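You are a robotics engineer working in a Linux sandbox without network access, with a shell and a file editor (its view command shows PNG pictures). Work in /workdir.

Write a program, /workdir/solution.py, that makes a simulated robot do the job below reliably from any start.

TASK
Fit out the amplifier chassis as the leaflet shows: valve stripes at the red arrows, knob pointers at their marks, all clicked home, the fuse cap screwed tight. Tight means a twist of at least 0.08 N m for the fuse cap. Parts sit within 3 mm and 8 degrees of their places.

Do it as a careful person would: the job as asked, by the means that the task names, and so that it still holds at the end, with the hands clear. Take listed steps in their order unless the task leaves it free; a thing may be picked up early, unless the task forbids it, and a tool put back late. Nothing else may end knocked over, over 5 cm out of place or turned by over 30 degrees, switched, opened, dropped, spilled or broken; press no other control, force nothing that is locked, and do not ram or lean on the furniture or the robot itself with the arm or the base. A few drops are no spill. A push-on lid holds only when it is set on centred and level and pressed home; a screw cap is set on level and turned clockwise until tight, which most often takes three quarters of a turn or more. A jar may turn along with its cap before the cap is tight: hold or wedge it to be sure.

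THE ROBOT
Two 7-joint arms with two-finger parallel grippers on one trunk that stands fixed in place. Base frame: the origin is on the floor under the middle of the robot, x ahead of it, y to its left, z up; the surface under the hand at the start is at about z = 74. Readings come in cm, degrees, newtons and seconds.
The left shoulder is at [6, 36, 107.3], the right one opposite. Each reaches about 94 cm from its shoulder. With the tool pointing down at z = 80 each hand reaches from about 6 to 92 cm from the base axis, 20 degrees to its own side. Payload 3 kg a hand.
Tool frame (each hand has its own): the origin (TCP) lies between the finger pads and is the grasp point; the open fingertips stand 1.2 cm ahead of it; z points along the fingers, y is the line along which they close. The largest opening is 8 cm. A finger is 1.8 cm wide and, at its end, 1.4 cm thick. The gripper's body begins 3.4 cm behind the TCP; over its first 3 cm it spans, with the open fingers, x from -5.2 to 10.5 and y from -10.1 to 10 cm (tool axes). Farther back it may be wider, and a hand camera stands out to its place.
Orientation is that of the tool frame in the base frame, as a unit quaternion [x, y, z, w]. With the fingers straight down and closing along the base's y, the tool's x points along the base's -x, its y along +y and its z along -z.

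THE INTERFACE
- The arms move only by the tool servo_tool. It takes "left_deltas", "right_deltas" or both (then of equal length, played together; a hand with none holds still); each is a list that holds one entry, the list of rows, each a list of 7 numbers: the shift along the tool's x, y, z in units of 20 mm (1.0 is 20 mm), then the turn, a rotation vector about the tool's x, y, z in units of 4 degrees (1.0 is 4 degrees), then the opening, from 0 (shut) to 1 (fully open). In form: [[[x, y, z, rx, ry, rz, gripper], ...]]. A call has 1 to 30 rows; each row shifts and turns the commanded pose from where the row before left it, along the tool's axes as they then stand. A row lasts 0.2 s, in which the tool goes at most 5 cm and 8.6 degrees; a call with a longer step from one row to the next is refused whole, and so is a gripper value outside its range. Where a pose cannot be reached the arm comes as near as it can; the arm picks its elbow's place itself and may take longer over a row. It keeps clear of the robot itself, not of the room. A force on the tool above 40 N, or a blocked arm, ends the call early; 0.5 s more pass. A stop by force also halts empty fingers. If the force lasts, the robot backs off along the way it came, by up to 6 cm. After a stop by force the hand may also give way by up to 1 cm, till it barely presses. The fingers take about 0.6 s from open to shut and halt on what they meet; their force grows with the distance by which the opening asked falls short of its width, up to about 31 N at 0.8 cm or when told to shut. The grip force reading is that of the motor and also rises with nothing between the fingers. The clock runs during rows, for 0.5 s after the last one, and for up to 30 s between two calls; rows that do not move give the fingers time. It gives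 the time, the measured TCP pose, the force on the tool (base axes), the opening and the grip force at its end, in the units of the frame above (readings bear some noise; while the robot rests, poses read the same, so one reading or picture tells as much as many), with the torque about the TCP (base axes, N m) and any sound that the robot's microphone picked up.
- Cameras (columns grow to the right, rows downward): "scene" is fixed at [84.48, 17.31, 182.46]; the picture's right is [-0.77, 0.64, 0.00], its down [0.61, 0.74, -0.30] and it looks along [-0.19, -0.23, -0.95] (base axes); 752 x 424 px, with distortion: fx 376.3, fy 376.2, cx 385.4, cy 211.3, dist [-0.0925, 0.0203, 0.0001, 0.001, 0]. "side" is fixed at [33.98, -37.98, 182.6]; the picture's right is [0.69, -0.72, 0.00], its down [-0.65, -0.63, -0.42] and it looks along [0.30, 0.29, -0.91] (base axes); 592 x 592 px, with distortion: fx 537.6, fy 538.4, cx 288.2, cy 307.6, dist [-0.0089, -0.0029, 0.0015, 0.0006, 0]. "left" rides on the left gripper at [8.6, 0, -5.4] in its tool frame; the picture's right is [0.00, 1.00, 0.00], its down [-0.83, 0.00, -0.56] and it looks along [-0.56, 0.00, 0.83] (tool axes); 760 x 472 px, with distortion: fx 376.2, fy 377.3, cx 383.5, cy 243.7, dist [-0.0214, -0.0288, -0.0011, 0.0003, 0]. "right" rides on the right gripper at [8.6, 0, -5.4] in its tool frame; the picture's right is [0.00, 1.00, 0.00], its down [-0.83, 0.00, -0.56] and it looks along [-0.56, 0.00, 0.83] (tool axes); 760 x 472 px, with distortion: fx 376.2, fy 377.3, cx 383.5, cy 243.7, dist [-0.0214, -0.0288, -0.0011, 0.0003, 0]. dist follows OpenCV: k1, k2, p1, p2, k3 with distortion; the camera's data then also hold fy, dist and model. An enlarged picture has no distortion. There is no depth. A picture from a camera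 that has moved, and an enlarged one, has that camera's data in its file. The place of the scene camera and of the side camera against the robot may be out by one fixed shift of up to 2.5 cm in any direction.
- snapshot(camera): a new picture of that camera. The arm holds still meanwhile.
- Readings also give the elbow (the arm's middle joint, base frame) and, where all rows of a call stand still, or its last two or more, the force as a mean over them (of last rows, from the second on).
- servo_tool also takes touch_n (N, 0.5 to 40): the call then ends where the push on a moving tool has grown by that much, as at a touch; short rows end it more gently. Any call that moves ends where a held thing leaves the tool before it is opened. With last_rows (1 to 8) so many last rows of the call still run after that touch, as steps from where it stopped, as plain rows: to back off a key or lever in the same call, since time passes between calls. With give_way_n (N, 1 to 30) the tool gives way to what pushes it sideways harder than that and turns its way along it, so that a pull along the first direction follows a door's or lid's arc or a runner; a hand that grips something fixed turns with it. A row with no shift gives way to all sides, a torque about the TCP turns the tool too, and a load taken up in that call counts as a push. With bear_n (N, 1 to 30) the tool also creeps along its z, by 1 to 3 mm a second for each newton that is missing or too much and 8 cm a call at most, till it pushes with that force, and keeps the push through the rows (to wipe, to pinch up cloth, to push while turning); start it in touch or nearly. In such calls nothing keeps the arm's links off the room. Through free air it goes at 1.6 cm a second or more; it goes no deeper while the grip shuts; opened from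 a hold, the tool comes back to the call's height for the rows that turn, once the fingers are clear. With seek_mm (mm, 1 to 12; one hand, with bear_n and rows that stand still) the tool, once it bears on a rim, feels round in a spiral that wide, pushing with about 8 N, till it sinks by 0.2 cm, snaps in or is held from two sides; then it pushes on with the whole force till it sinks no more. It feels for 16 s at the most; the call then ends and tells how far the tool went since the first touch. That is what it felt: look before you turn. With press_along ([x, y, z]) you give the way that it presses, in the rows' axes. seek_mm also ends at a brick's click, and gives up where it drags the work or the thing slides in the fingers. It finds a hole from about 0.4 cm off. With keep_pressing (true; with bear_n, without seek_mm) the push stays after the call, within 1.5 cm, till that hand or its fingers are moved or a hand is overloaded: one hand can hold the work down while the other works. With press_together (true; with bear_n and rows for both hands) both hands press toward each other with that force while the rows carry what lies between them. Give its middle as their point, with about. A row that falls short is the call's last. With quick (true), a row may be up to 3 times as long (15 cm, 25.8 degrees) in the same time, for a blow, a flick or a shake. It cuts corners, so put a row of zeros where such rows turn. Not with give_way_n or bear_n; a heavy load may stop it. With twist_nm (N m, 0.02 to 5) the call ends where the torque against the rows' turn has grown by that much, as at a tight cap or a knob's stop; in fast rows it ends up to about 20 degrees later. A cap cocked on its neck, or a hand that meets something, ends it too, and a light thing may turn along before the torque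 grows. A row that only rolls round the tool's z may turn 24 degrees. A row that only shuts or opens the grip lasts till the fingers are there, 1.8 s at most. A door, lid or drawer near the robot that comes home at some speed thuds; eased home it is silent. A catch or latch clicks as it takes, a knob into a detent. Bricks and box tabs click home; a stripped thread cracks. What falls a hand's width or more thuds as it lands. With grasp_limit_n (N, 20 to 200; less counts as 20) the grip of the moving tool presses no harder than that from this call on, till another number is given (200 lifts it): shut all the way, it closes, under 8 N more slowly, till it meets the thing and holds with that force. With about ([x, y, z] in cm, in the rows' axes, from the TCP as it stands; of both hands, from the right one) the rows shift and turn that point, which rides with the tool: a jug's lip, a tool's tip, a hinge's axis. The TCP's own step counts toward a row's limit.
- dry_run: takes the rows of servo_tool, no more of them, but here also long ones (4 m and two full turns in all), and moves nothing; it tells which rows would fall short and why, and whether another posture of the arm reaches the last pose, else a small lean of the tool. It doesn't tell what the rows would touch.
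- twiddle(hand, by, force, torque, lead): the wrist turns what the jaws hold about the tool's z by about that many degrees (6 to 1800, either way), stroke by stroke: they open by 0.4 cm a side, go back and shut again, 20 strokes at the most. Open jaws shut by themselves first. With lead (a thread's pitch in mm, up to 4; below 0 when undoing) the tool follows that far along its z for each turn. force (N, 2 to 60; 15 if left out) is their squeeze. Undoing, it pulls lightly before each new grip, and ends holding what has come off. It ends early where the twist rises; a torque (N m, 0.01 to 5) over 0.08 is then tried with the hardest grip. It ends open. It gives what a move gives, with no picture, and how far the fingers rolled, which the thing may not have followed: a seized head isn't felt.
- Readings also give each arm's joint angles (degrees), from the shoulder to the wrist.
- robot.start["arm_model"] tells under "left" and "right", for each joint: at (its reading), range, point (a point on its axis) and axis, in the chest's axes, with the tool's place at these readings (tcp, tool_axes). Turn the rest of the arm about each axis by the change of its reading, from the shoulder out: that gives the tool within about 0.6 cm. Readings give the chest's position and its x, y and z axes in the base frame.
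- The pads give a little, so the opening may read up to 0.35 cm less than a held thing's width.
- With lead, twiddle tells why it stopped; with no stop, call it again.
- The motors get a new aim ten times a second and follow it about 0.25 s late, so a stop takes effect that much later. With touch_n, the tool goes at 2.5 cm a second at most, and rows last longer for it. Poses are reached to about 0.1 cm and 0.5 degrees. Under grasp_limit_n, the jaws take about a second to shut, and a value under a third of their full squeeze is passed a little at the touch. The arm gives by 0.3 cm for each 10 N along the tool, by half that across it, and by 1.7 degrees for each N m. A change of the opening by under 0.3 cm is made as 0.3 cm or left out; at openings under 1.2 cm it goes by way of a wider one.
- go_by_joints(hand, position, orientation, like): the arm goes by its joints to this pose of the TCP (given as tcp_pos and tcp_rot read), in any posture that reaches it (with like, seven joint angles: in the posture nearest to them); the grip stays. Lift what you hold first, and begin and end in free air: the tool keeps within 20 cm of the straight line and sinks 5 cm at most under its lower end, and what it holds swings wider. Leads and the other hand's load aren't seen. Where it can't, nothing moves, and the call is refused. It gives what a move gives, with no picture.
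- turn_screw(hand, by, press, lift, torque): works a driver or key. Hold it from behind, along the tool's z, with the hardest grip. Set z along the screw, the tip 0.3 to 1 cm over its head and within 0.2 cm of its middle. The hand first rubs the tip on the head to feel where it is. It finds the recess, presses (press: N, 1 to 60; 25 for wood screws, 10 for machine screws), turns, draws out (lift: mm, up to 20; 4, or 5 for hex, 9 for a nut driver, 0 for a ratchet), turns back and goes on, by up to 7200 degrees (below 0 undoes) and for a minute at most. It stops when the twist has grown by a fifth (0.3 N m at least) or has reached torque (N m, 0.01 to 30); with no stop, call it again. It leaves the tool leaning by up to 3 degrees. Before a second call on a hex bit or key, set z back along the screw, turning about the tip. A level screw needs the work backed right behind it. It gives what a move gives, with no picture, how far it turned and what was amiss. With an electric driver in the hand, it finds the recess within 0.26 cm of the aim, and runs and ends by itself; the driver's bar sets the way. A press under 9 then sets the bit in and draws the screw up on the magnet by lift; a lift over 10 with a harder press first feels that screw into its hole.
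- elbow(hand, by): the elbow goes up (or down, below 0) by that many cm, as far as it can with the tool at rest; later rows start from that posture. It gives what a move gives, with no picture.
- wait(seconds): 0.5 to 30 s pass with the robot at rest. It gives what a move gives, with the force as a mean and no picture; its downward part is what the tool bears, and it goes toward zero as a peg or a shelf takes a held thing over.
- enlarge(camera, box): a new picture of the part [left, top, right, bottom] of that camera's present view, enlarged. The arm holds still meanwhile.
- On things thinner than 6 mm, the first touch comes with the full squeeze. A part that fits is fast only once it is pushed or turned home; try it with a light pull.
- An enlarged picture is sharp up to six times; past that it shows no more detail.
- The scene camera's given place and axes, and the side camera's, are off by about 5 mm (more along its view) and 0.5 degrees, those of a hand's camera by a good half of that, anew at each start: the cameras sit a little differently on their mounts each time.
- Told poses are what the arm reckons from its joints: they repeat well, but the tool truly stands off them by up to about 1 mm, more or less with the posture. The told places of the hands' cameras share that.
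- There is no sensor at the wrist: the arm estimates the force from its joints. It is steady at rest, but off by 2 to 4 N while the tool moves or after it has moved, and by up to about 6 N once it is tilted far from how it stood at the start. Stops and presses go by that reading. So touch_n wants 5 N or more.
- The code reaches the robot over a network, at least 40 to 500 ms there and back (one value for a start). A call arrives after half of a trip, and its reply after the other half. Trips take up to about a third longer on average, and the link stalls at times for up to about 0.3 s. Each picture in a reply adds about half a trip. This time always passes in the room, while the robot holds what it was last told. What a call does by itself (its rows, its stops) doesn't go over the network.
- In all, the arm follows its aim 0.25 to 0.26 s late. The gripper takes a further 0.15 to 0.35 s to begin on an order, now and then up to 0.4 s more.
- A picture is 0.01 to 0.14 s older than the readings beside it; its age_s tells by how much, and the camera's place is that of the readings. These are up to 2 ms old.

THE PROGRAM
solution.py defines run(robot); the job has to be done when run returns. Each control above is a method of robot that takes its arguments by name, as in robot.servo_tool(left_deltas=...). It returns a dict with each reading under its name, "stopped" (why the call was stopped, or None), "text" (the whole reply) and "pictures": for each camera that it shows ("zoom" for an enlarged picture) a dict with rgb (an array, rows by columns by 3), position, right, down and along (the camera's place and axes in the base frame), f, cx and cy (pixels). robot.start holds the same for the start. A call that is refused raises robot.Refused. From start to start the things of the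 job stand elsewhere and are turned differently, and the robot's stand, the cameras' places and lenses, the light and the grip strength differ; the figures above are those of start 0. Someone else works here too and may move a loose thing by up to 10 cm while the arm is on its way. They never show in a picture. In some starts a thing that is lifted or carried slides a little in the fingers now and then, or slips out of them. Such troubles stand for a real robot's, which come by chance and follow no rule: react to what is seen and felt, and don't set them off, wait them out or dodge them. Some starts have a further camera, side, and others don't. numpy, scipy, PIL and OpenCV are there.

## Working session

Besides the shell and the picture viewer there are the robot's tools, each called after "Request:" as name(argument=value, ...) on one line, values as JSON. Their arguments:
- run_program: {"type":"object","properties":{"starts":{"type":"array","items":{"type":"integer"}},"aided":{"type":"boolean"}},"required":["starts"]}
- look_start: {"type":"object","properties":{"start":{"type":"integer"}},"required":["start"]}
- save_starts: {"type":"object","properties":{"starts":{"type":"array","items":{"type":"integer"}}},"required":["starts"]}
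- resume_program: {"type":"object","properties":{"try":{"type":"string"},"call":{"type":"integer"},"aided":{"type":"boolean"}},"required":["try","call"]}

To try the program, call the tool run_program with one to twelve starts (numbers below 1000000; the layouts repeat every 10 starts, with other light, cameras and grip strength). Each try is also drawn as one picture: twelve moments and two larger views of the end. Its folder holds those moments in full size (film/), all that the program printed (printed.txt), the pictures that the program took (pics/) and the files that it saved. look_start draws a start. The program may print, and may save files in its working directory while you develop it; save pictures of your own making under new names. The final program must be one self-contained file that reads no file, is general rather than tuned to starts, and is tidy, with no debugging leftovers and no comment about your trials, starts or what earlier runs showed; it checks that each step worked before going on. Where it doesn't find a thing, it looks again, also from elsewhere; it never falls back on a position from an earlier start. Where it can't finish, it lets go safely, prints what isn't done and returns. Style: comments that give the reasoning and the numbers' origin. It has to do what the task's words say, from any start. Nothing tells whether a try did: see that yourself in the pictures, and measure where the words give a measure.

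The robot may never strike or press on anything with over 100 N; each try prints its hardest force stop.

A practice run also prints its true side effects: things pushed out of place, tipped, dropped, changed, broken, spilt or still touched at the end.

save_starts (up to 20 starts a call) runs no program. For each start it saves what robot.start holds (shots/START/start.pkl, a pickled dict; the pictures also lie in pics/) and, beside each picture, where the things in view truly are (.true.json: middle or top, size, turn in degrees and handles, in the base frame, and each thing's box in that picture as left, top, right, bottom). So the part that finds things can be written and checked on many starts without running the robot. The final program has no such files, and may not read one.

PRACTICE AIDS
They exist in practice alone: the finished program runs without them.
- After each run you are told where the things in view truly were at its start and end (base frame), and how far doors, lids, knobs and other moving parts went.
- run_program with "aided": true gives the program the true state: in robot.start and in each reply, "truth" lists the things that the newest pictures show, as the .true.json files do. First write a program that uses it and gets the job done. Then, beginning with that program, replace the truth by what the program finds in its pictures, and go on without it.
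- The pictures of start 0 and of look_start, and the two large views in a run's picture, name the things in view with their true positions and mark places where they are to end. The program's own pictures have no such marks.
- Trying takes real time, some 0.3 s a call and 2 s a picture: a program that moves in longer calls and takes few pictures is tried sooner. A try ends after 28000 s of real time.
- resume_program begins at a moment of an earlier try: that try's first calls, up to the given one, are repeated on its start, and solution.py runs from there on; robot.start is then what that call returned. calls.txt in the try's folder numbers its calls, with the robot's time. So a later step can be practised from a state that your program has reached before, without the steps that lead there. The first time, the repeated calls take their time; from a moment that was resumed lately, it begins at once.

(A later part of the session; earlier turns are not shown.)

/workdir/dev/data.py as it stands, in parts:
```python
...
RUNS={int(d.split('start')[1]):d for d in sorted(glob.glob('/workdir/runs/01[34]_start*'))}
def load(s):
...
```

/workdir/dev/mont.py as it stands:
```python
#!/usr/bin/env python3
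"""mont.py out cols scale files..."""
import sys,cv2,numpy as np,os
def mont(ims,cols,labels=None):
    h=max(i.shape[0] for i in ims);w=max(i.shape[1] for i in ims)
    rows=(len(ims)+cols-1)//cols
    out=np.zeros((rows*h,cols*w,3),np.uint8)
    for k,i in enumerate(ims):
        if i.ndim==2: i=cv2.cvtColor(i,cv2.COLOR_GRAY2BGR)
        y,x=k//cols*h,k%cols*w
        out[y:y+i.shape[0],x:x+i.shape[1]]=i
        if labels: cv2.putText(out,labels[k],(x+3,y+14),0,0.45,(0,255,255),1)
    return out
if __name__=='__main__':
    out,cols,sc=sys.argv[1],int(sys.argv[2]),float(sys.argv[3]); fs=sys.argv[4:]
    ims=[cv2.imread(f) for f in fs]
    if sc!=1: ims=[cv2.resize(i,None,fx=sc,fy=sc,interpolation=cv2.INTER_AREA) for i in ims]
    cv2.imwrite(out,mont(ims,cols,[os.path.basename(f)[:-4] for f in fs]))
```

```bash
cd /workdir; cat src/20_shapes.py src/30_view.py
```

```text
# ---------------------------------------------------------------------------------------------
# Shapes.  Each one tells which edges and which coloured patches an eye at a given place sees.
# ---------------------------------------------------------------------------------------------

def circle(x, y, z, radius, count=16):
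    """Points on a level circle, each with the direction of the edge there."""
    angles = (np.arange(count) + 0.5) * 360.0 / count
    return np.c_[[x, y, z] + radius * heading(angles), heading(angles + 90.0)]


def line(a, b, count=12):
    a, b = np.asarray(a, float), np.asarray(b, float)
    shares = (np.arange(count)[:, None] + 0.5) / count
    return np.c_[a + shares * (b - a), np.tile(unit(b - a), (count, 1))]


def rectangle(x, y, z, spacing=1.0):
    loop = [(x[0], y[0], z), (x[1], y[0], z), (x[1], y[1], z), (x[0], y[1], z)]
    return np.concatenate([line(a, b, max(3, int(norm(np.subtract(a, b)) / spacing)))
                           for a, b in zip(loop, loop[1:] + loop[:1])])


class Flat:
    """A thing whose edges stay where they are for any eye above it."""

    def __init__(self, edges, paint=()):
        self.wire = np.concatenate(edges)
        self.length = 2 * norm(self.wire[:, :3]).max()
        self.colours = np.array([COLOURS.index(colour) for colour, spots in paint for _ in spots], int)
        self.spots = np.array([spot for _, spots in paint for spot in spots], float).reshape(-1, 3)

    def edges(self, eyes):
        wire = np.broadcast_to(self.wire, (len(eyes),) + self.wire.shape)
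        return wire[..., :3], wire[..., 3:], np.ones(wire.shape[:2])

    def patches(self, eyes):
        spots = np.broadcast_to(self.spots, (len(eyes),) + self.spots.shape)
        return spots, self.colours, np.ones(spots.shape[:2])


class Turned:
    """A body of revolution.  Its frame is at its middle, with z towards the end that goes up.

    Heights are given from its foot.  solids and glass: (from, to, radius) of opaque and of clear
    cylinders; rings: (height, radius) of visible circles; dome: (height, radius) of the base of a
    round top; paint: (colour, from, to, radius) of a wall, or of a face where from equals to.
    """

    def __init__(self, length, solids, rings, paint, glass=(), dome=None):
        self.length, self.dome = length, dome
        self.solids = list(solids)
        if dome:  # the cylinder inside the dome stands for it where it hides things
            self.solids.append((dome[0], (dome[0] + length) / 2, 0.86 * dome[1]))
        self.walls = np.array([(z, r, min(1.0, (z1 - z0) / 2.0)) for z0, z1, r in [*solids, *glass]
                               for z in np.linspace(z0, z1, 2 * int(3 + z1 - z0) + 1)[1::2]])
        self.rings = np.concatenate([circle(0, 0, z, r) for z, r in rings])
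        spots = []
        for colour, z0, z1, r in paint:
            if z0 == z1:
                outward = UP if z0 > length / 2 else -UP
                spots += [(COLOURS.index(colour), *(r * side + z0 * UP), *outward, r * r)
                          for side in heading(np.array([45.0, 135.0, 225.0, 315.0]))]
            else:
                spots += [(COLOURS.index(colour), *(r * side + z * UP), *side, r * (z1 - z0) / 4)
                          for side in heading(np.array([-45.0, 0.0, 45.0])) for z in np.linspace(z0, z1, 7)[1::2]]
        self.spots = np.array(spots)

    def _facing(self, eyes):
        """Work in a frame at the foot that is spun so that the eye lies over its +x."""
        eye = np.c_[norm(eyes[:, :2]), np.zeros(len(eyes)), eyes[:, 2] + self.length / 2]
        return eye[:, None], frame(yawed(bearing(eyes)), -UP * self.length / 2)

    def _in_sight(self, points, eye):
        """False where the line from a point to the eye runs through one of the solids."""
        ray = eye - points
        rise = np.where(np.abs(ray[..., 2]) < 1e-6, 1e-6, ray[..., 2])
        nearest = -dot(points[..., :2], ray[..., :2]) / np.maximum(dot(ray[..., :2], ray[..., :2]), 1e-9)
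        clear = np.ones(ray.shape[:-1], bool)
        for z0, z1, radius in self.solids:
            a, b = (z0 + 0.02 - points[..., 2]) / rise, (z1 - 0.02 - points[..., 2]) / rise
            enter, leave = np.maximum(np.minimum(a, b), 0.0), np.maximum(a, b)
            share = np.clip(nearest, enter, np.maximum(enter, leave))[..., None]
            clear &= (leave <= enter) | (norm((points + share * ray)[..., :2]) > radius - 0.02)
        return clear

    def edges(self, eyes):
        eye, spun = self._facing(eyes)
        z, r, share = self.walls.T
        grazing = np.degrees(np.arccos(np.minimum(r / np.maximum(eye[..., 0], 1e-6), 1.0)))
        foreshortened = share * unit(eye)[..., 0] * (grazing > 0)
        pieces = [(r[:, None] * heading(side * grazing) + np.outer(z, UP), UP, foreshortened) for side in (-1, 1)]
        pieces.append((self.rings[:, :3], self.rings[:, 3:], np.ones((len(eyes), len(self.rings)))))
        if self.dome:
            # Squeezed along z the dome is part of a unit sphere, whose outline is a circle.
            base, radius = self.dome
            stretch = np.array([radius, radius, self.length - base])
            sight = (eye - base * UP) / stretch
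            far = norm(sight)[..., None]
            side = np.array([0.0, 1.0, 0.0])
            over = np.cross(sight / far, side)
            cos, sin = heading(np.linspace(20.0, 160.0, 8)).T[:2, :, None]
            rim = sight / far ** 2 + np.sqrt(1 - far ** -2.0) * (cos * side + sin * over)
            pieces.append((rim * stretch + base * UP, unit((cos * over - sin * side) * stretch), rim[..., 2] > 0))
        points, tangents = (np.concatenate([np.broadcast_to(p[k], p[2].shape + (3,)) for p in pieces], 1) for k in (0, 1))
        weights = np.concatenate([p[2] for p in pieces], 1) * self._in_sight(points, eye)
        return carry(spun, points), tangents @ np.swapaxes(spun[:, :3, :3], 1, 2), weights

    def patches(self, eyes):
        eye, spun = self._facing(eyes)
        points, outward, area = self.spots[:, 1:4], self.spots[:, 4:7], self.spots[:, 7]
        weights = area * np.maximum(dot(unit(eye - points), outward), 0.0) * self._in_sight(points, eye)
        return carry(spun, points), self.spots[:, 0].astype(int), weights


# ---------------------------------------------------------------------------------------------
# Pictures, and fitting shapes to them
# ---------------------------------------------------------------------------------------------

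def sample(image, pixels):
    """Bilinear values of an image at an array of (column, row); zero outside it."""
    flat = np.clip(pixels.reshape(-1, 2), -9.0, 9999.0).astype(np.float32)
    padded = np.concatenate([flat, np.zeros((-len(flat) % 512 + 512, 2), np.float32)])  # remap wants a 2-d map
    values = cv2.remap(image, padded.reshape(-1, 512, 2), None, cv2.INTER_LINEAR)
    return values.reshape((-1,) + image.shape[2:])[:len(flat)].reshape(pixels.shape[:-1] + image.shape[2:])


class View:
    """An undistorted picture from a hand's camera, with the pose it was taken from."""

    def __init__(self, picture, arm, target):
        self.arm, self.rgb, self.f = arm, picture["rgb"], picture["f"]
        self.centre = np.array([picture["cx"], picture["cy"]]) - 0.5  # array indices name pixel middles
        self.told = frame(np.transpose([picture[k] for k in ("right", "down", "along")]), picture["position"])
        self.scale = self.f / norm(target - place_of(self.told))  # pixels per cm at the target
        self.clear = np.zeros(self.rgb.shape[:2], np.uint8)
        self.clear[3:-3, 3:-3] = 1
        # The square root evens out the grain between bright and shaded parts of a picture.
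        smooth = cv2.GaussianBlur(np.sqrt(self.rgb.astype(np.float32) + 4.0), (0, 0), 0.9)
        gx, gy = (cv2.Sobel(smooth, cv2.CV_32F, dx, 1 - dx, scale=0.125) for dx in (1, 0))
        self.slopes = np.dstack([dot(gx, gx), dot(gx, gy), dot(gy, gy)])
        # Most of a picture is plain, so a low quantile of its slope measures the grain.
        self.faint = max(0.05, 3.5 * np.sqrt(np.quantile((self.slopes[..., 0] + self.slopes[..., 2])[::4, ::4], 0.3)))

    @property
    def camera(self):
        return self.told @ self.arm.mount

    def project(self, points):
        camera = self.camera
        local = (points - place_of(camera)) @ camera[:3, :3]
        return self.centre + self.f * local[..., :2] / np.maximum(local[..., 2:], 0.5)

    def shows(self, points):
        return sample(self.clear, self.project(points)) > 0

    def covers(self, poses, shape):
        """For which of these poses the shape is at least partly in the picture."""
        off = np.abs(self.project(place_of(poses)) - np.array(self.clear.shape[::-1]) / 2)
        return np.all(off < np.array(self.clear.shape[::-1]) / 2 + shape.length / 2 * self.scale, axis=-1)

    def hide(self, points):
        """Leave out of all fits what lies behind the convex hull of these points."""
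        hull = cv2.convexHull(np.clip(self.project(points), -5000, 5000).astype(np.int32))
        cv2.fillConvexPoly(self.clear, hull, 0)

    def outline(self, shape, poses):
        """The edge points of a shape at each of these poses, their directions and weights."""
        eyes = carry(np.linalg.inv(poses), [place_of(self.camera)])[:, 0]
        points, tangents, weights = shape.edges(eyes)
        return carry(poses, points), tangents @ np.swapaxes(poses[:, :3, :3], 1, 2), weights

    @staticmethod
    def contrast(slopes, along):
        """How steeply the colour changes across a direction; nil for edges 35 degrees off it."""
        x, y = along[..., 0], along[..., 1]
        lengthwise = slopes[..., 0] * x * x + 2 * slopes[..., 1] * x * y + slopes[..., 2] * y * y
        return np.sqrt(np.maximum(slopes[..., 0] + slopes[..., 2] - 3 * lengthwise, 0.0))

    def match(self, points, tangents, reach):
        """For each edge point the likeliest edge in the picture within reach.

        Gives the direction in which the point would have to move, how far, and a strength 0 to 1.
        """
        across = unit(np.cross(tangents, points - place_of(self.camera)))
        here = self.project(points)
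        sideways = (self.project(points + 0.01 * across) - here) / 0.01
        along = unit(self.project(points + 0.01 * tangents) - here)
        count = int(np.clip(reach * self.scale, 2, 24)) + 1
        offsets = np.arange(-count, count + 1, dtype=np.float32) * reach / (count - 1)
        pixels = here[..., None, :].astype(np.float32) + offsets[:, None] * sideways[..., None, :].astype(np.float32)
        steep = self.contrast(sample(self.slopes, pixels), along[..., None, :].astype(np.float32))
        before, peak, after = steep[..., :-2], steep[..., 1:-1], steep[..., 2:]
        merit = (peak > before) * (peak >= after) * peak / (peak + 3 * self.faint) * np.exp(-(offsets[1:-1] / reach) ** 2)
        best = merit.argmax(-1)[..., None]
        before, peak, after, merit = (np.take_along_axis(a, best, -1)[..., 0] for a in (before, peak, after, merit))
        between = np.clip(0.5 * (before - after) / np.minimum(before - 2 * peak + after, -1e-6), -0.5, 0.5)
        distance = offsets[best[..., 0] + 1] + between * (offsets[1] - offsets[0])
        return across, distance, (merit > 0) * peak ** 2 / (peak ** 2 + self.faint ** 2)

    def pulls(self, shape, poses, reach):
        """What this picture says about a small move (shift, turn in radians) of each pose.

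        Gives the normal equations of a robust fit, and the points and directions behind them.
        """
        points, tangents, weights = self.outline(shape, poses)
        weights = weights * self.shows(points)
        across, distance, strength = self.match(points, tangents, reach)
        levers = np.concatenate([across, np.cross(points - place_of(poses)[:, None], across)], -1)
        # Neighbouring points share their errors: count each as if it were good to 0.1 cm.
        weights = weights * strength / (1 + (distance / (0.4 * reach)) ** 2) / 0.1 ** 2
        weighted = np.swapaxes(levers * weights[..., None], 1, 2)
        return weighted @ levers, (weighted @ distance[..., None])[..., 0]


def moved(poses, step):
    return frame(turn(np.degrees(step[..., 3:])) @ poses[..., :3, :3], place_of(poses) + step[..., :3])


def doubt(shift, tilt, axes=np.eye(3)):
    """The information in a guess that is good to these cm and degrees along and about the axes."""
    information = np.zeros((6, 6))
    information[:3, :3] = axes / np.square(np.broadcast_to(shift, 3)) @ axes.T
    information[3:, 3:] = axes / np.square(np.radians(np.broadcast_to(tilt, 3))) @ axes.T
    return information


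def refine(views, shape, poses, prior, reaches=(0.5, 0.35, 0.2, 0.12, 0.12)):
    """Pull a stack of guessed poses onto the edges in the views, with a narrowing search."""
    poses, travelled = poses.copy(), np.zeros((len(poses), 6))
    prior = np.broadcast_to(prior, (len(poses), 6, 6))
    for reach in reaches:
        matrix, vector = prior.copy(), -(prior @ travelled[..., None])[..., 0]
        for view in views:
            near = view.covers(poses, shape)
            if near.any():
                more = view.pulls(shape, poses[near], reach)
                matrix[near] += more[0]
                vector[near] += more[1]
        step = np.linalg.solve(matrix, vector[..., None])[..., 0]
        poses, travelled = moved(poses, step), travelled + step
    return poses
```

```bash
cd /workdir; cat dev/arm0.py dev/collect.py dev/data.py dev/env.py dev/cal0.py
```

```text
class Arm:
    def __init__(self, robot, side):
        self.robot, self.side = robot, side
        self.sign = 1.0 if side == "left" else -1.0
        self.reply = robot.start
        self.shoulder = np.add(robot.start["chest position"], robot.start["arm_model"][side]["point"][0])
        camera = robot.start["pictures"][side]
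        self.lens = np.linalg.inv(self.tool) @ frame(np.transpose([camera[k] for k in ("right", "down", "along")]), camera["position"])
        self.f, self.centre = camera["f"], np.array([camera["cx"], camera["cy"]])
        self.size = np.array(camera["rgb"].shape[1::-1])
    @property
    def tool(self):
        return frame(Rotation.from_quat(self.reply[self.side + "_tcp_rot"]).as_matrix(), self.reply[self.side + "_tcp_pos"])
    def posture(self, poses):
        along = axis_of(poses)
        flange = place_of(poses) - 20.7 * along
        forearm = unit(flange - self.shoulder)
        for _ in range(8):
            back = unit(dot(forearm, along)[..., None] * along - forearm)
            span = flange + 8.8 * back - self.shoulder
            reach, out = norm(span), unit(span * [1, 1, 0])
            bend = np.arccos(np.clip((reach ** 2 + 39.28 ** 2 - 32.66 ** 2) / (2 * reach * 39.28), -1, 1))
            pitch = (np.arccos(span[..., 2] / reach) + bend + np.radians(12.1))[..., None]
            forearm = np.sin(pitch) * out + np.cos(pitch) * UP
        j5 = angle_between(np.cross(back, along), np.cross(out, UP))
        j6 = angle_between(forearm, along)
        x = poses[..., :3, 0]
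        j7 = wrap(self.sign * np.degrees(np.arctan2(-dot(np.cross(back, x), along), dot(back, x))) + 45) - 45
        return reach, j5, j6, j7
    def split(self, pose):
        lean = swing(-UP, axis_of(pose))
        yaw = bearing((turn(-lean) @ pose[:3, :3] @ DOWN)[:, 0])
        middle = bearing(place_of(pose) - self.shoulder) - 45 * self.sign
        return np.r_[place_of(pose), lean, middle + wrap(yaw - middle)]
    def between(self, start, goal, stride=4.0):
        a, b = self.split(start), self.split(goal)
        steps = int(max(norm((b - a)[:3]) / stride, (norm((b - a)[3:6]) + abs(b[6] - a[6])) / 8.0)) + 1
        v = np.linspace(a, b, steps + 1)
        return frame(turn(v[:, 3:6]) @ yawed(v[:, 6]) @ DOWN, v[:, :3])
    def glide(self, goal, opening=8.0, stride=4.0, **how):
        poses = self.between(self.tool, goal, stride)
        steps = np.linalg.inv(poses[:-1]) @ poses[1:]
        rows = np.c_[place_of(steps) / 2, Rotation.from_matrix(steps[:, :3, :3]).as_rotvec(degrees=True) / 4, np.full(len(steps), opening / 8)]
        for first in range(0, len(rows), 30):
            self.reply = self.robot.servo_tool(**{self.side + "_deltas": [rows[first:first + 30].tolist()]}, **how)
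    def viewpoint(self, target, azimuth, slant, distance):
        axes = yawed(azimuth) @ turn([0, 20 - slant, 0]) @ DOWN
        ray = heading(azimuth) * np.sin(np.radians(slant)) - UP * np.cos(np.radians(slant))
        return frame(axes, target - distance * ray - axes @ place_of(self.lens))
    def picture(self, target, width):
        x, y, depth = carry(np.linalg.inv(self.tool @ self.lens), [target])[0]
        half = self.size / 2 * np.clip(width * self.f / depth / self.size[0], 1 / 6, 1)
        middle = np.clip(self.centre + self.f * np.array([x, y]) / depth, half, self.size - half)
        box = [int(v) for v in np.r_[middle - half, middle + half]]
        return self.robot.enlarge(camera=self.side, box=box)
import pickle
def run(robot):
    arms={s:Arm(robot,s) for s in('left','right')}
    C=np.array([t['centre'] for t in robot.start['truth'] if 'chassis' in t['name']][0],float); C[2]=79.3
    meta=[]
    def shot(a,tag,target,az,slant,dist,width):
        target=np.array(target,float)
        for extra in (0,5,10,15,20,25):
            T=a.viewpoint(target,bearing(target-a.shoulder)+az,slant+extra,dist)
            if a.posture(T)[0]<70.5: break
        a.glide(T); r=a.picture(target,width)
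        meta.append(dict(tag=tag,side=a.side,tool=a.tool,opening=a.reply[a.side+'_opening'],target=target,joints=a.reply[a.side+'_joint angles'],model=[float(v) for v in a.posture(T)],goal=T,truth=r.get('truth')))
    park={s:frame(DOWN,[38,48*arms[s].sign,108]) for s in arms}
    arms['right'].glide(park['right'])
    for s,a in arms.items():
        shot(a,'wide',[68,8*a.sign,79],0,25,42,200)
        t=C+[0,4*a.sign,0]
        for az,slant,d in ((0,8,28),(0,45,28),(65,35,27),(-65,35,27)): shot(a,'cal',t,az,slant,d,30)
        ys=(26,43) if s=='left' else (-28,-46)
        cells=[(-21,8 if s=='left' else -10),(-21,ys[0]),(-21,ys[1]),(-4,ys[1]),(-4,ys[0]),(13,ys[0]),(13,ys[1])]
        for az,cs in((45,cells),(-45,cells[::-1])):
            for c in cs: shot(a,'survey',[C[0]+c[0],C[1]+c[1],75.5],az,22,38,36)
        a.glide(park[s])
    pickle.dump(dict(meta=meta,truth=robot.start['truth']),open('meta.pkl','wb'))
import pickle,glob,json,cv2,numpy as np
RUNS={int(d.split('start')[1]):d for d in sorted(glob.glob('/workdir/runs/01[34]_start*'))}
def load(s):
    d=RUNS[s]; M=pickle.load(open(d+'/meta.pkl','rb')); fs=sorted(glob.glob(d+'/pics/*zoom.png'))
    assert len(fs)==len(M['meta'])
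    for m,f in zip(M['meta'],fs):
        j=json.load(open(f[:-4]+'.json')); j['rgb']=cv2.imread(f)[:,:,::-1].copy(); m['pic']=j; m['file']=f
    T={}
    for t in M['truth']+[t for m in M['meta'] for t in (m['truth'] or [])]: T.setdefault((t['name'],round(t['centre'][0]/2),round(t['centre'][1]/2)),t)
    return M['meta'],list(T.values())
import sys,glob,time; sys.path.insert(0,'/workdir/dev')
from data import load,RUNS
from mont import mont
COLOURS=['dark','red','orange','yellow','green','blue','cream','grey','wood','mat']
for f in sorted(glob.glob('/workdir/src/[0-9]*.py')): exec(compile(open(f).read(),f,'exec'))
class FakeArm:
    def __init__(s,side): s.side=side; s.mount=np.eye(4); s.white=np.ones(3)
def views_of(s):
    M,T=load(s); arms={k:FakeArm(k) for k in('left','right')}; V=[]
    for m in M:
        v=View(m['pic'],arms[m['side']],m['target']); v.tag=m['tag']; v.tool=m['tool']; v.file=m['file']; v.target=m['target']
        for sg in(-1,1): v.hide(carry(m['tool'],np.r_[corners((-1.1,1.1),(sg*3.9,sg*5.6),(1.35,-1)),corners((-1.3,1.3),(sg*3.9,sg*7),(-3.5,-2))]))
        V.append(v)
    return V,T,arms
def draw(v,items,gain=1.0):
    im=np.ascontiguousarray((255*np.clip(v.rgb[:,:,::-1]*gain/255.,0,1)**0.8).astype(np.uint8))
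    for shape,pose,*c in items:
        X,T,w=v.outline(shape,pose[None])
        for u in v.project(X[0][w[0]>0]):
            if abs(u).max()<3000: cv2.circle(im,(int(u[0]*16),int(u[1]*16)),20,c[0] if c else (0,255,0),-1,cv2.LINE_AA,4)
    return im
def crop(v,im,X,cm,size=260):
    u=v.project(np.array([X]))[0]; h=cm*v.f/norm(X-place_of(v.camera))/2; k=size/(2*h)
    return cv2.warpAffine(im,np.array([[k,0,-(u[0]-h)*k],[0,k,-(u[1]-h)*k]]),(size,size),flags=cv2.INTER_AREA if k<1 else cv2.INTER_CUBIC)
exec(open('/workdir/dev/env.py').read())
def chassis(P):
    E=[]
    for i in range(5): E+=[circle(-7.3,13-5.3*i,0,P['kro']),circle(-7.3,13-5.3*i,0,P['kri'])]
    for i in range(3):
        E+=[circle(5.6,12.5-6.5*i,P['bh'],P['bro']),circle(5.6,12.5-6.5*i,P['bh'],P['bri']),circle(-1.8,12.5-6*i,P['sh'],P['sro']),circle(-1.8,12.5-6*i,P['sh'],P['sri'])]
    for y in(P['cy1'],P['cy2']): E+=[circle(-1.8,y,P['ch'],P['cro']),circle(-1.8,y,P['ch'],P['cri'])]
    E+=[line((P['st'],-15,0),(P['st'],15,0),20)]
    return Flat(E)
P=dict(kro=1.565,kri=1.255,bh=1.24,bro=1.685,bri=0.97,sh=0.84,sro=1.11,sri=0.655,cy1=-5.85,cy2=-12.45,ch=1.5,cro=2.085,cri=1.86,st=-5.15)
def adjoint(camera,about):
    # small move of the camera in its own frame -> the same move about `about` in base axes
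    R=camera[:3,:3]; A=np.zeros((6,6)); A[:3,:3]=A[3:,3:]=R
    A[:3,3:]=np.cross(R.T,about-place_of(camera)).T
    return A
def calibrate(views,shape,pose,arms,slop=(0.06,0.08)):
    total=np.zeros(6+6*len(arms)); prior=np.zeros((len(total),)*2)
    prior[:6,:6]=doubt(5,(0.05,0.05,10))
    for k in range(len(arms)): prior[6+6*k:12+6*k,6+6*k:12+6*k]=doubt((0.25,0.25,0.5),0.3)
    for reach in (0.7,0.5,0.35,0.25,0.15,0.12,0.12):
        M=prior.copy(); b=-prior@total
        for v in views:
            m,r=(a[0] for a in v.pulls(shape,pose[None],reach))
            A=adjoint(v.camera,place_of(pose))
            Ct=adjoint(v.tool,place_of(pose)); S=Ct@np.linalg.inv(doubt(*slop))@Ct.T
            soft=np.linalg.inv(np.eye(6)+m@S); m,r=soft@m,soft@r
            J=np.zeros((6,len(total))); J[:,:6]=np.eye(6); k=arms.index(v.arm); J[:,6+6*k:12+6*k]=-A
            M+=J.T@m@J; b+=J.T@r
        step=np.linalg.solve(M,b); total+=step; pose=moved(pose,step[:6])
        for k,a in enumerate(arms): a.mount=a.mount@moved(np.eye(4),step[6+6*k:12+6*k])
    return pose,total,np.sqrt(np.diag(np.linalg.inv(M)))
if __name__=='__main__':
  np.set_printoptions(precision=2,suppress=True,linewidth=200)
  for s in RUNS:
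    V,T,arms=views_of(s); C=np.array([t['centre'] for t in T if 'chassis' in t['name']][0]); C[2]=79.3
    t0=time.time()
    pose,tot,sd=calibrate([v for v in V if v.tag=='cal'],chassis(P),frame(place=C),list(arms.values()))
    print(s,place_of(pose)-C,round(bearing(pose[:3,0]),2),tot[6:9],np.degrees(tot[9:12]),tot[12:15],np.degrees(tot[15:]),np.round([v.faint for v in V[3::20]],3))
  print(sd,time.time()-t0)
```

```bash
cd /workdir; cat dev/prof.py; cat dev/prof3.py; cat dev/mont.py
```

```text
exec(open('/workdir/dev/cal0.py').read().split("if __name__")[0])
import pickle,os,json
from scipy.optimize import least_squares
def big(L,Q): return Turned(L,[(Q['b0'],Q['b1'],Q['br']),(Q['m0'],L-Q['m1'],Q['ar'])],[(Q['b0'],Q['br0']),(Q['b1'],Q['br']),(Q['g0'],Q['gr']),(Q['m0'],Q['mr']),(L-Q['m1'],Q['mr']),(L-Q['d'],Q['gr'])],[('dark',1,2.8,1.6)],[(3.1,L-0.9,Q['gr'])],(L-Q['d'],Q['gr']))
QB=dict(b0=0.9,b1=2.8,br=1.6,br0=1.58,g0=3.0,gr=1.4,m0=4.05,m1=1.8,mr=1.25,ar=0.9,d=0.8)
MAKE={'output valve':(lambda Q:big(9.3,Q),QB),'rectifier valve':(lambda Q:big(7.7,Q),QB),
'small valve':(lambda Q:Turned(5.7,[(Q['m0'],Q['m1'],Q['ar'])],[(Q['m0'],Q['mr']),(Q['m1'],Q['mr']),(Q['d'],Q['gr'])],[('grey',2,4,0.6)],[(1.0,5.1,Q['gr'])],(Q['d'],Q['gr'])),dict(m0=1.55,m1=4.35,mr=0.9,ar=0.6,gr=1.0,d=5.15)),
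'screening can':(lambda Q:Turned(6.5,[(0,6.5,Q['r'])],[(0,Q['r']),(0,Q['ri']),(Q['g'],Q['r']),(6.5,Q['rt']),(6.5,Q['h'])],[('grey',1,5,1.4)]),dict(r=1.4,ri=1.2,g=6.15,rt=1.38,h=0.55)),
'filter capacitor':(lambda Q:Turned(5.8,[(0.1,5.55,Q['r'])],[(Q['b'],Q['r']),(Q['y0'],Q['r']),(Q['y1'],Q['r']),(5.8,Q['rt'])],[('blue',1,4,1.75)]),dict(r=1.75,b=0.05,y0=4.55,y1=5.05,rt=1.45)),
'knob':(lambda Q:Turned(1.8,[(0,1.75,Q['r'])],[(0,Q['r']),(Q['g'],Q['r']),(Q['t'],Q['rt'])],[('blue',0.2,1.4,1.15)]),dict(r=1.13,g=1.4,t=1.75,rt=1.08)),
'glass fuse':(lambda Q:Turned(3.2,[(Q['c'],3.2,Q['r'])],[(Q['c'],Q['r']),(3.18,Q['r'])],[('grey',1,2,0.3)],[(1.3,2.6,Q['g'])]),dict(c=2.65,r=0.3,g=0.28))}
def agree(views,shape,poses,reach=0.1):
    num=np.zeros(len(poses));den=np.zeros(len(poses))+1e-6
    for v in views:
        X,T,w=v.outline(shape,poses); w=w*v.shows(X); _,d,s=v.match(X,T,reach); num+=(w*s).sum(1);den+=w.sum(1)
    return num/den
def allviews(s):
    V,T,arms=views_of(s); C=np.array([t['centre'] for t in T if 'chassis' in t['name']][0]); C[2]=79.3
    pose,_,_=calibrate([v for v in V if v.tag=='cal'],chassis(P),frame(place=C),list(arms.values()))
    V=[v for v in V if v.tag=='survey']
    if s==2:
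        for i,f in enumerate(sorted(glob.glob('/workdir/runs/006_start2/pics/*zoom.png'))):
            if i<15 or 30<=i<33: continue
            j=json.load(open(f[:-4]+'.json')); j['rgb']=cv2.imread(f)[:,:,::-1].copy()
            v=View(j,arms['right' if i<30 else 'left'],np.array(j['position'])+28*np.array(j['along'])); v.tag='close'; V.append(v)
    return V,T,arms,pose
def kind(t): return 'knob' if 'knob' in t['name'] else t['name']
if __name__=='__main__':
  inst={}
  for s in RUNS:
    V,T,arms,_=allviews(s)
    for t in T:
        k=kind(t)
        if k not in MAKE: continue
        sh=MAKE[k][0](MAKE[k][1]); c=np.array(t['centre'],float)
        Vs=[v for v in V if v.shows(c[None])[0]]
        if t['tilt']==0: poses=frame(place=c)[None]; pr=doubt(0.2,2)
        else:
            a=np.arange(0,360,10.); ax=heading(a)*np.sin(np.radians(t['tilt']))+UP*np.cos(np.radians(t['tilt'])); poses=frame(turn(swing(UP,ax)),c); pr=doubt(0.2,6)
        poses=refine(Vs,sh,poses,pr); a=agree(Vs,sh,poses); b=a.argmax()
        inst[s,t['name'],tuple(c)]=(k,poses[b],a[b],t)
        if norm(place_of(poses[b])-c)>0.27 or a[b]<0.5: print(s,t['name'],t['tilt'],len(Vs),np.round(place_of(poses[b])-c,2),a[b].round(2))
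  pickle.dump(inst,open('/workdir/dev/inst.pkl','wb'))
  for k in MAKE:
    for ly in (0,1):
      x=[(*(place_of(p)-t['centre']),a) for kk,p,a,t in inst.values() if kk==k and (t['tilt']>0)==ly]
      if x: print(k,ly,len(x),np.mean(x,0).round(2),np.std(x,0).round(2))
exec(open("/workdir/dev/prof.py").read().rsplit("if __name__",1)[0])
def fitshape(mk,Q,items,fixed=(),reaches=(0.2,0.15,0.12,0.1,0.08,0.08,0.06,0.06)):
    """items: [pose, prior, view]"""
    Q=dict(Q); names=[q for q in Q if q not in fixed]; n=len(names); trav=[np.zeros(6) for _ in items]
    for it,tr in zip(items,trav):
        p=refine([it[2]],mk(Q),it[0][None],it[1],(0.35,0.25,0.2))[0]; tr[:3]=place_of(p)-place_of(it[0]); it[0]=p
    for reach in reaches:
        sh=mk(Q); M=np.eye(n)/0.1**2; b=np.zeros(n); shs=[mk({**Q,q:Q[q]+1e-4}) for q in names]; back=[]
        for (p,pr,v),tr in zip(items,trav):
            H=np.zeros((n+6,n+6)); g=np.zeros(n+6); H[n:,n:]=pr; g[n:]=-pr@tr
            X,Tn,w=(a[0] for a in v.outline(sh,p[None])); w=w*v.shows(X); m,d,st=v.match(X,Tn,reach); Js=[]
            for s2 in shs:
                X2=v.outline(s2,p[None])[0][0]; Js.append(dot(X2-X,m)/1e-4 if X2.shape==X.shape else 0*d)
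            J=np.c_[np.array(Js).T,m,np.cross(X-place_of(p),m)]; J[np.abs(J).max(1)>30]=0
            w=w*st/(1+(d/(0.4*reach))**2)/(1.5/v.scale)**2
            H+=J.T@(J*w[:,None]); g+=J.T@(w*d)
            K=np.linalg.inv(H[n:,n:]); M+=H[:n,:n]-H[:n,n:]@K@H[n:,:n]; b+=g[:n]-H[:n,n:]@K@g[n:]; back.append((K,H[n:,:n],g[n:]))
        dq=np.linalg.solve(M,b)
        for it,tr,(K,Hq,g) in zip(items,trav,back): st=K@(g-Hq@dq); it[0]=moved(it[0],st); tr+=st
        for q,x in zip(names,dq): Q[q]+=x
    return {q:round(float(x),3) for q,x in Q.items()}
if __name__=='__main__':
  inst=pickle.load(open('/workdir/dev/inst.pkl','rb')); D={}
  for s in (2,0,1,3):
    V,T,arms,_=allviews(s)
    for (ss,n,c),(k,p,a,t) in inst.items():
        if ss==s and a>0.55:
            for v in V:
                if norm(v.project(place_of(p)[None])[0]-[380,236])<190:
                    v.scale=v.f/norm(place_of(p)-place_of(v.camera))
                    D.setdefault(k,[]).append([p.copy(),doubt(0.15,1.0),v])
  QB.update(b0=0.92,b1=2.85,g0=2.95,m0=4.1,d=0.75)
  FIX={'output valve':['b0'],'rectifier valve':['b0'],'small valve':[],'filter capacitor':[]}
  ims=[]
  for k,(mk,Q) in MAKE.items():
    Q=fitshape(mk,Q,D[k],FIX.get(k,())); print(k,len(D[k]),Q); sh=mk(Q)
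    if 'valve' in k or k=='knob':
      L=sorted(D[k],key=lambda a:-a[2].f)[:4]
      for p,_,v in L: ims.append(crop(v,draw(v,[(sh,p)],1.2),place_of(p),sh.length+1.5,380))
  cv2.imwrite('/workdir/pics/a.png',mont(ims,4))
  del D
  I=[]
  for s in RUNS:
    V,T,arms=views_of(s); C=np.array([t['centre'] for t in T if 'chassis' in t['name']][0]); C[2]=79.3
    V=[v for v in V if v.tag=='cal']; pose,_,_=calibrate(V,chassis(P),frame(place=C),list(arms.values()))
    I+=[[pose.copy(),doubt(0.3,0.3),v] for v in V[::2]]
  print(fitshape(chassis,P,I))
#!/usr/bin/env python3
"""mont.py out cols scale files..."""
import sys,cv2,numpy as np,os
def mont(ims,cols,labels=None):
    h=max(i.shape[0] for i in ims);w=max(i.shape[1] for i in ims)
    rows=(len(ims)+cols-1)//cols
    out=np.zeros((rows*h,cols*w,3),np.uint8)
    for k,i in enumerate(ims):
        if i.ndim==2: i=cv2.cvtColor(i,cv2.COLOR_GRAY2BGR)
        y,x=k//cols*h,k%cols*w
        out[y:y+i.shape[0],x:x+i.shape[1]]=i
        if labels: cv2.putText(out,labels[k],(x+3,y+14),0,0.45,(0,255,255),1)
    return out
if __name__=='__main__':
    out,cols,sc=sys.argv[1],int(sys.argv[2]),float(sys.argv[3]); fs=sys.argv[4:]
    ims=[cv2.imread(f) for f in fs]
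    if sc!=1: ims=[cv2.resize(i,None,fx=sc,fy=sc,interpolation=cv2.INTER_AREA) for i in ims]
    cv2.imwrite(out,mont(ims,cols,[os.path.basename(f)[:-4] for f in fs]))
```

View /workdir/start0/pics/000_side.png

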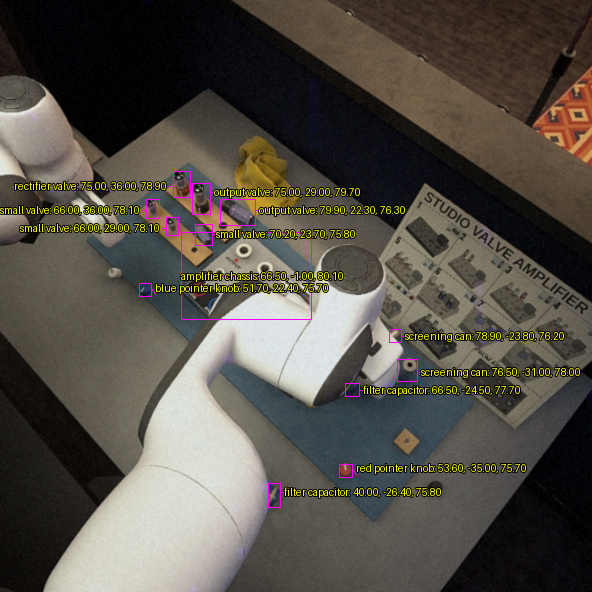

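```bash
cd /workdir; ls runs/014_start0 runs/014_start0/pics | head -100; python3 - <<'E'
import sys; sys.path.insert(0,'dev')
from data import load,RUNS
M,T=load(0)
for t in T: print(t)
E
```

```text
runs/014_start0:
calls.txt
film
film.png
meta.pkl
pics
printed.txt
solution.py

runs/014_start0/pics:
000_left.json
000_left.png
000_right.json
000_right.png
000_scene.json
000_scene.png
000_side.json
000_side.png
003_zoom.json
003_zoom.png
006_zoom.json
006_zoom.png
008_zoom.json
008_zoom.png
011_zoom.json
011_zoom.png
014_zoom.json
014_zoom.png
016_zoom.json
016_zoom.png
019_zoom.json
019_zoom.png
021_zoom.json
021_zoom.png
023_zoom.json
023_zoom.png
026_zoom.json
026_zoom.png
028_zoom.json
028_zoom.png
030_zoom.json
030_zoom.png
033_zoom.json
033_zoom.png
035_zoom.json
035_zoom.png
037_zoom.json
037_zoom.png
040_zoom.json
040_zoom.png
042_zoom.json
042_zoom.png
044_zoom.json
044_zoom.png
047_zoom.json
047_zoom.png
051_zoom.json
051_zoom.png
053_zoom.json
053_zoom.png
055_zoom.json
055_zoom.png
058_zoom.json
058_zoom.png
060_zoom.json
060_zoom.png
063_zoom.json
063_zoom.png
065_zoom.json
065_zoom.png
067_zoom.json
067_zoom.png
070_zoom.json
070_zoom.png
072_zoom.json
072_zoom.png
074_zoom.json
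074_zoom.png
077_zoom.json
077_zoom.png
079_zoom.json
079_zoom.png
082_zoom.json
082_zoom.png
084_zoom.json
084_zoom.png
086_zoom.json
086_zoom.png
089_zoom.json
089_zoom.png
091_zoom.json
091_zoom.png
093_zoom.json
093_zoom.png
{'name': 'amplifier chassis', 'centre': [66.5, -1.0, 80.1], 'size': [32.0, 20.0, 10.6], 'yaw': -90.0, 'tilt': 0, 'foot_top_z': [74.8, 85.4]}
{'name': 'glass fuse', 'centre': [66.0, -40.0, 76.4], 'size': [0.6, 0.6, 3.2], 'yaw': -90.0, 'tilt': 0, 'foot_top_z': [74.8, 78.0]}
{'name': 'small valve', 'centre': [66.0, 36.0, 78.1], 'size': [2.0, 2.0, 5.7], 'yaw': -90.0, 'tilt': 0, 'foot_top_z': [75.3, 81.0]}
{'name': 'screening can', 'centre': [71.1, -24.2, 76.2], 'size': [2.8, 2.8, 6.5], 'yaw': 157.0, 'tilt': 90, 'foot_top_z': [74.6, 77.7]}
{'name': 'small valve', 'centre': [66.0, 29.0, 78.1], 'size': [2.0, 2.0, 5.7], 'yaw': -90.0, 'tilt': 0, 'foot_top_z': [75.3, 81.0]}
{'name': 'screening can', 'centre': [76.5, -31.0, 78.0], 'size': [2.8, 2.8, 6.5], 'yaw': -90.0, 'tilt': 0, 'foot_top_z': [74.8, 81.3]}
{'name': 'small valve', 'centre': [70.2, 23.7, 75.8], 'size': [2.0, 2.0, 5.7], 'yaw': 166.0, 'tilt': 90, 'foot_top_z': [74.5, 77.2]}
{'name': 'screening can', 'centre': [78.9, -23.8, 76.2], 'size': [2.8, 2.8, 6.5], 'yaw': 80.0, 'tilt': 90, 'foot_top_z': [74.5, 77.9]}
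{'name': 'output valve', 'centre': [75.0, 29.0, 79.7], 'size': [3.2, 3.2, 9.3], 'yaw': -65.0, 'tilt': 0, 'foot_top_z': [75.1, 84.4]}
{'name': 'output valve', 'centre': [79.9, 22.3, 76.3], 'size': [3.2, 3.2, 9.3], 'yaw': -140.0, 'tilt': 92, 'foot_top_z': [74.5, 78.2]}
{'name': 'rectifier valve', 'centre': [75.0, 36.0, 78.9], 'size': [3.2, 3.2, 7.7], 'yaw': -55.0, 'tilt': 0, 'foot_top_z': [75.1, 82.8]}
{'name': 'filter capacitor', 'centre': [66.5, -24.5, 77.7], 'size': [3.5, 3.5, 5.8], 'yaw': -90.0, 'tilt': 0, 'foot_top_z': [74.8, 80.6]}
{'name': 'filter capacitor', 'centre': [40.0, -26.4, 75.8], 'size': [3.5, 3.5, 5.8], 'yaw': 17.0, 'tilt': 90, 'foot_top_z': [73.3, 78.2]}
{'name': 'red pointer knob', 'centre': [53.6, -35.0, 75.7], 'size': [2.3, 2.3, 1.8], 'yaw': -40.0, 'tilt': 0, 'foot_top_z': [74.8, 76.6]}
{'name': 'blue pointer knob', 'centre': [51.7, 22.4, 75.7], 'size': [2.3, 2.3, 1.8], 'yaw': 109.0, 'tilt': 0, 'foot_top_z': [74.8, 76.6]}
{'name': 'green pointer knob', 'centre': [53.7, 38.5, 75.7], 'size': [2.3, 2.3, 1.8], 'yaw': 49.0, 'tilt': 0, 'foot_top_z': [74.8, 76.6]}
```

```bash
cd /workdir; python3 - <<'E'
import sys; sys.path.insert(0,'dev')
from data import load,RUNS
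from mont import mont
import cv2
M,T=load(0)
ims=[cv2.resize(m['pic']['rgb'][:,:,::-1],None,fx=0.5,fy=0.5,interpolation=cv2.INTER_AREA) for m in M]
ims=[i for i,m in zip(ims,M) if m['tag']!='cal']
cv2.imwrite('pics/a.png',mont(ims,5))
E
```

```text
(no output)
```

View /workdir/pics/a.png

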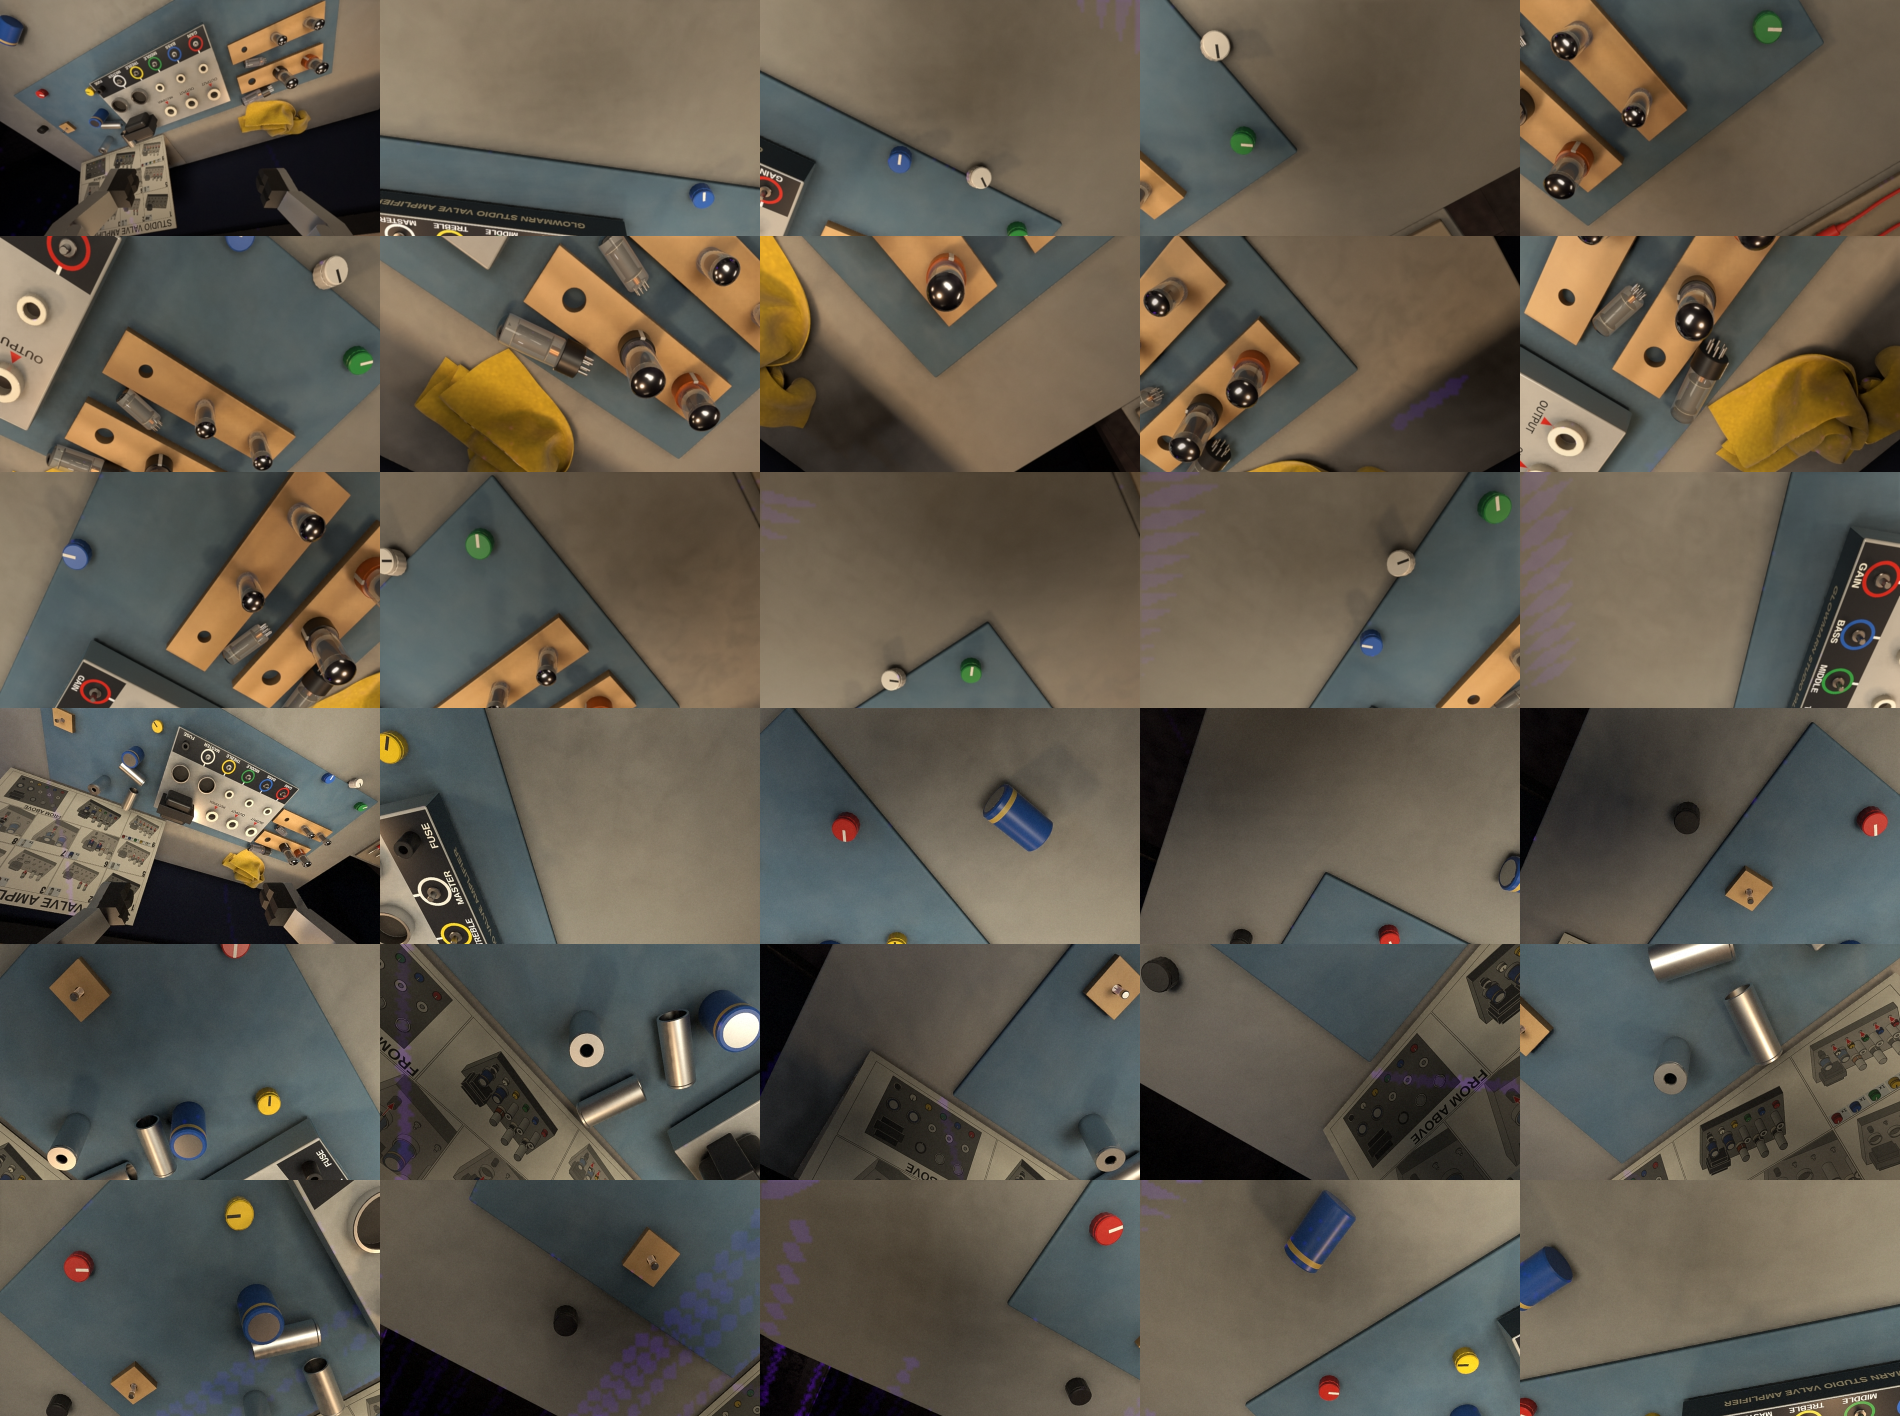

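```bash
cd /workdir; python3 - <<'E'
import sys; sys.path.insert(0,'dev')
from data import load,RUNS
from mont import mont
import cv2,numpy as np
ims=[];L=[]
for s in range(10):
    im=cv2.imread(RUNS[s]+'/pics/000_scene.png'); im=(255*(im/255.)**0.7).astype(np.uint8)
    ims.append(cv2.resize(im,(630,355),interpolation=cv2.INTER_AREA)); L.append(str(s))
cv2.imwrite('pics/a.png',mont(ims,3,L))
E
```

```text
(no output)
```

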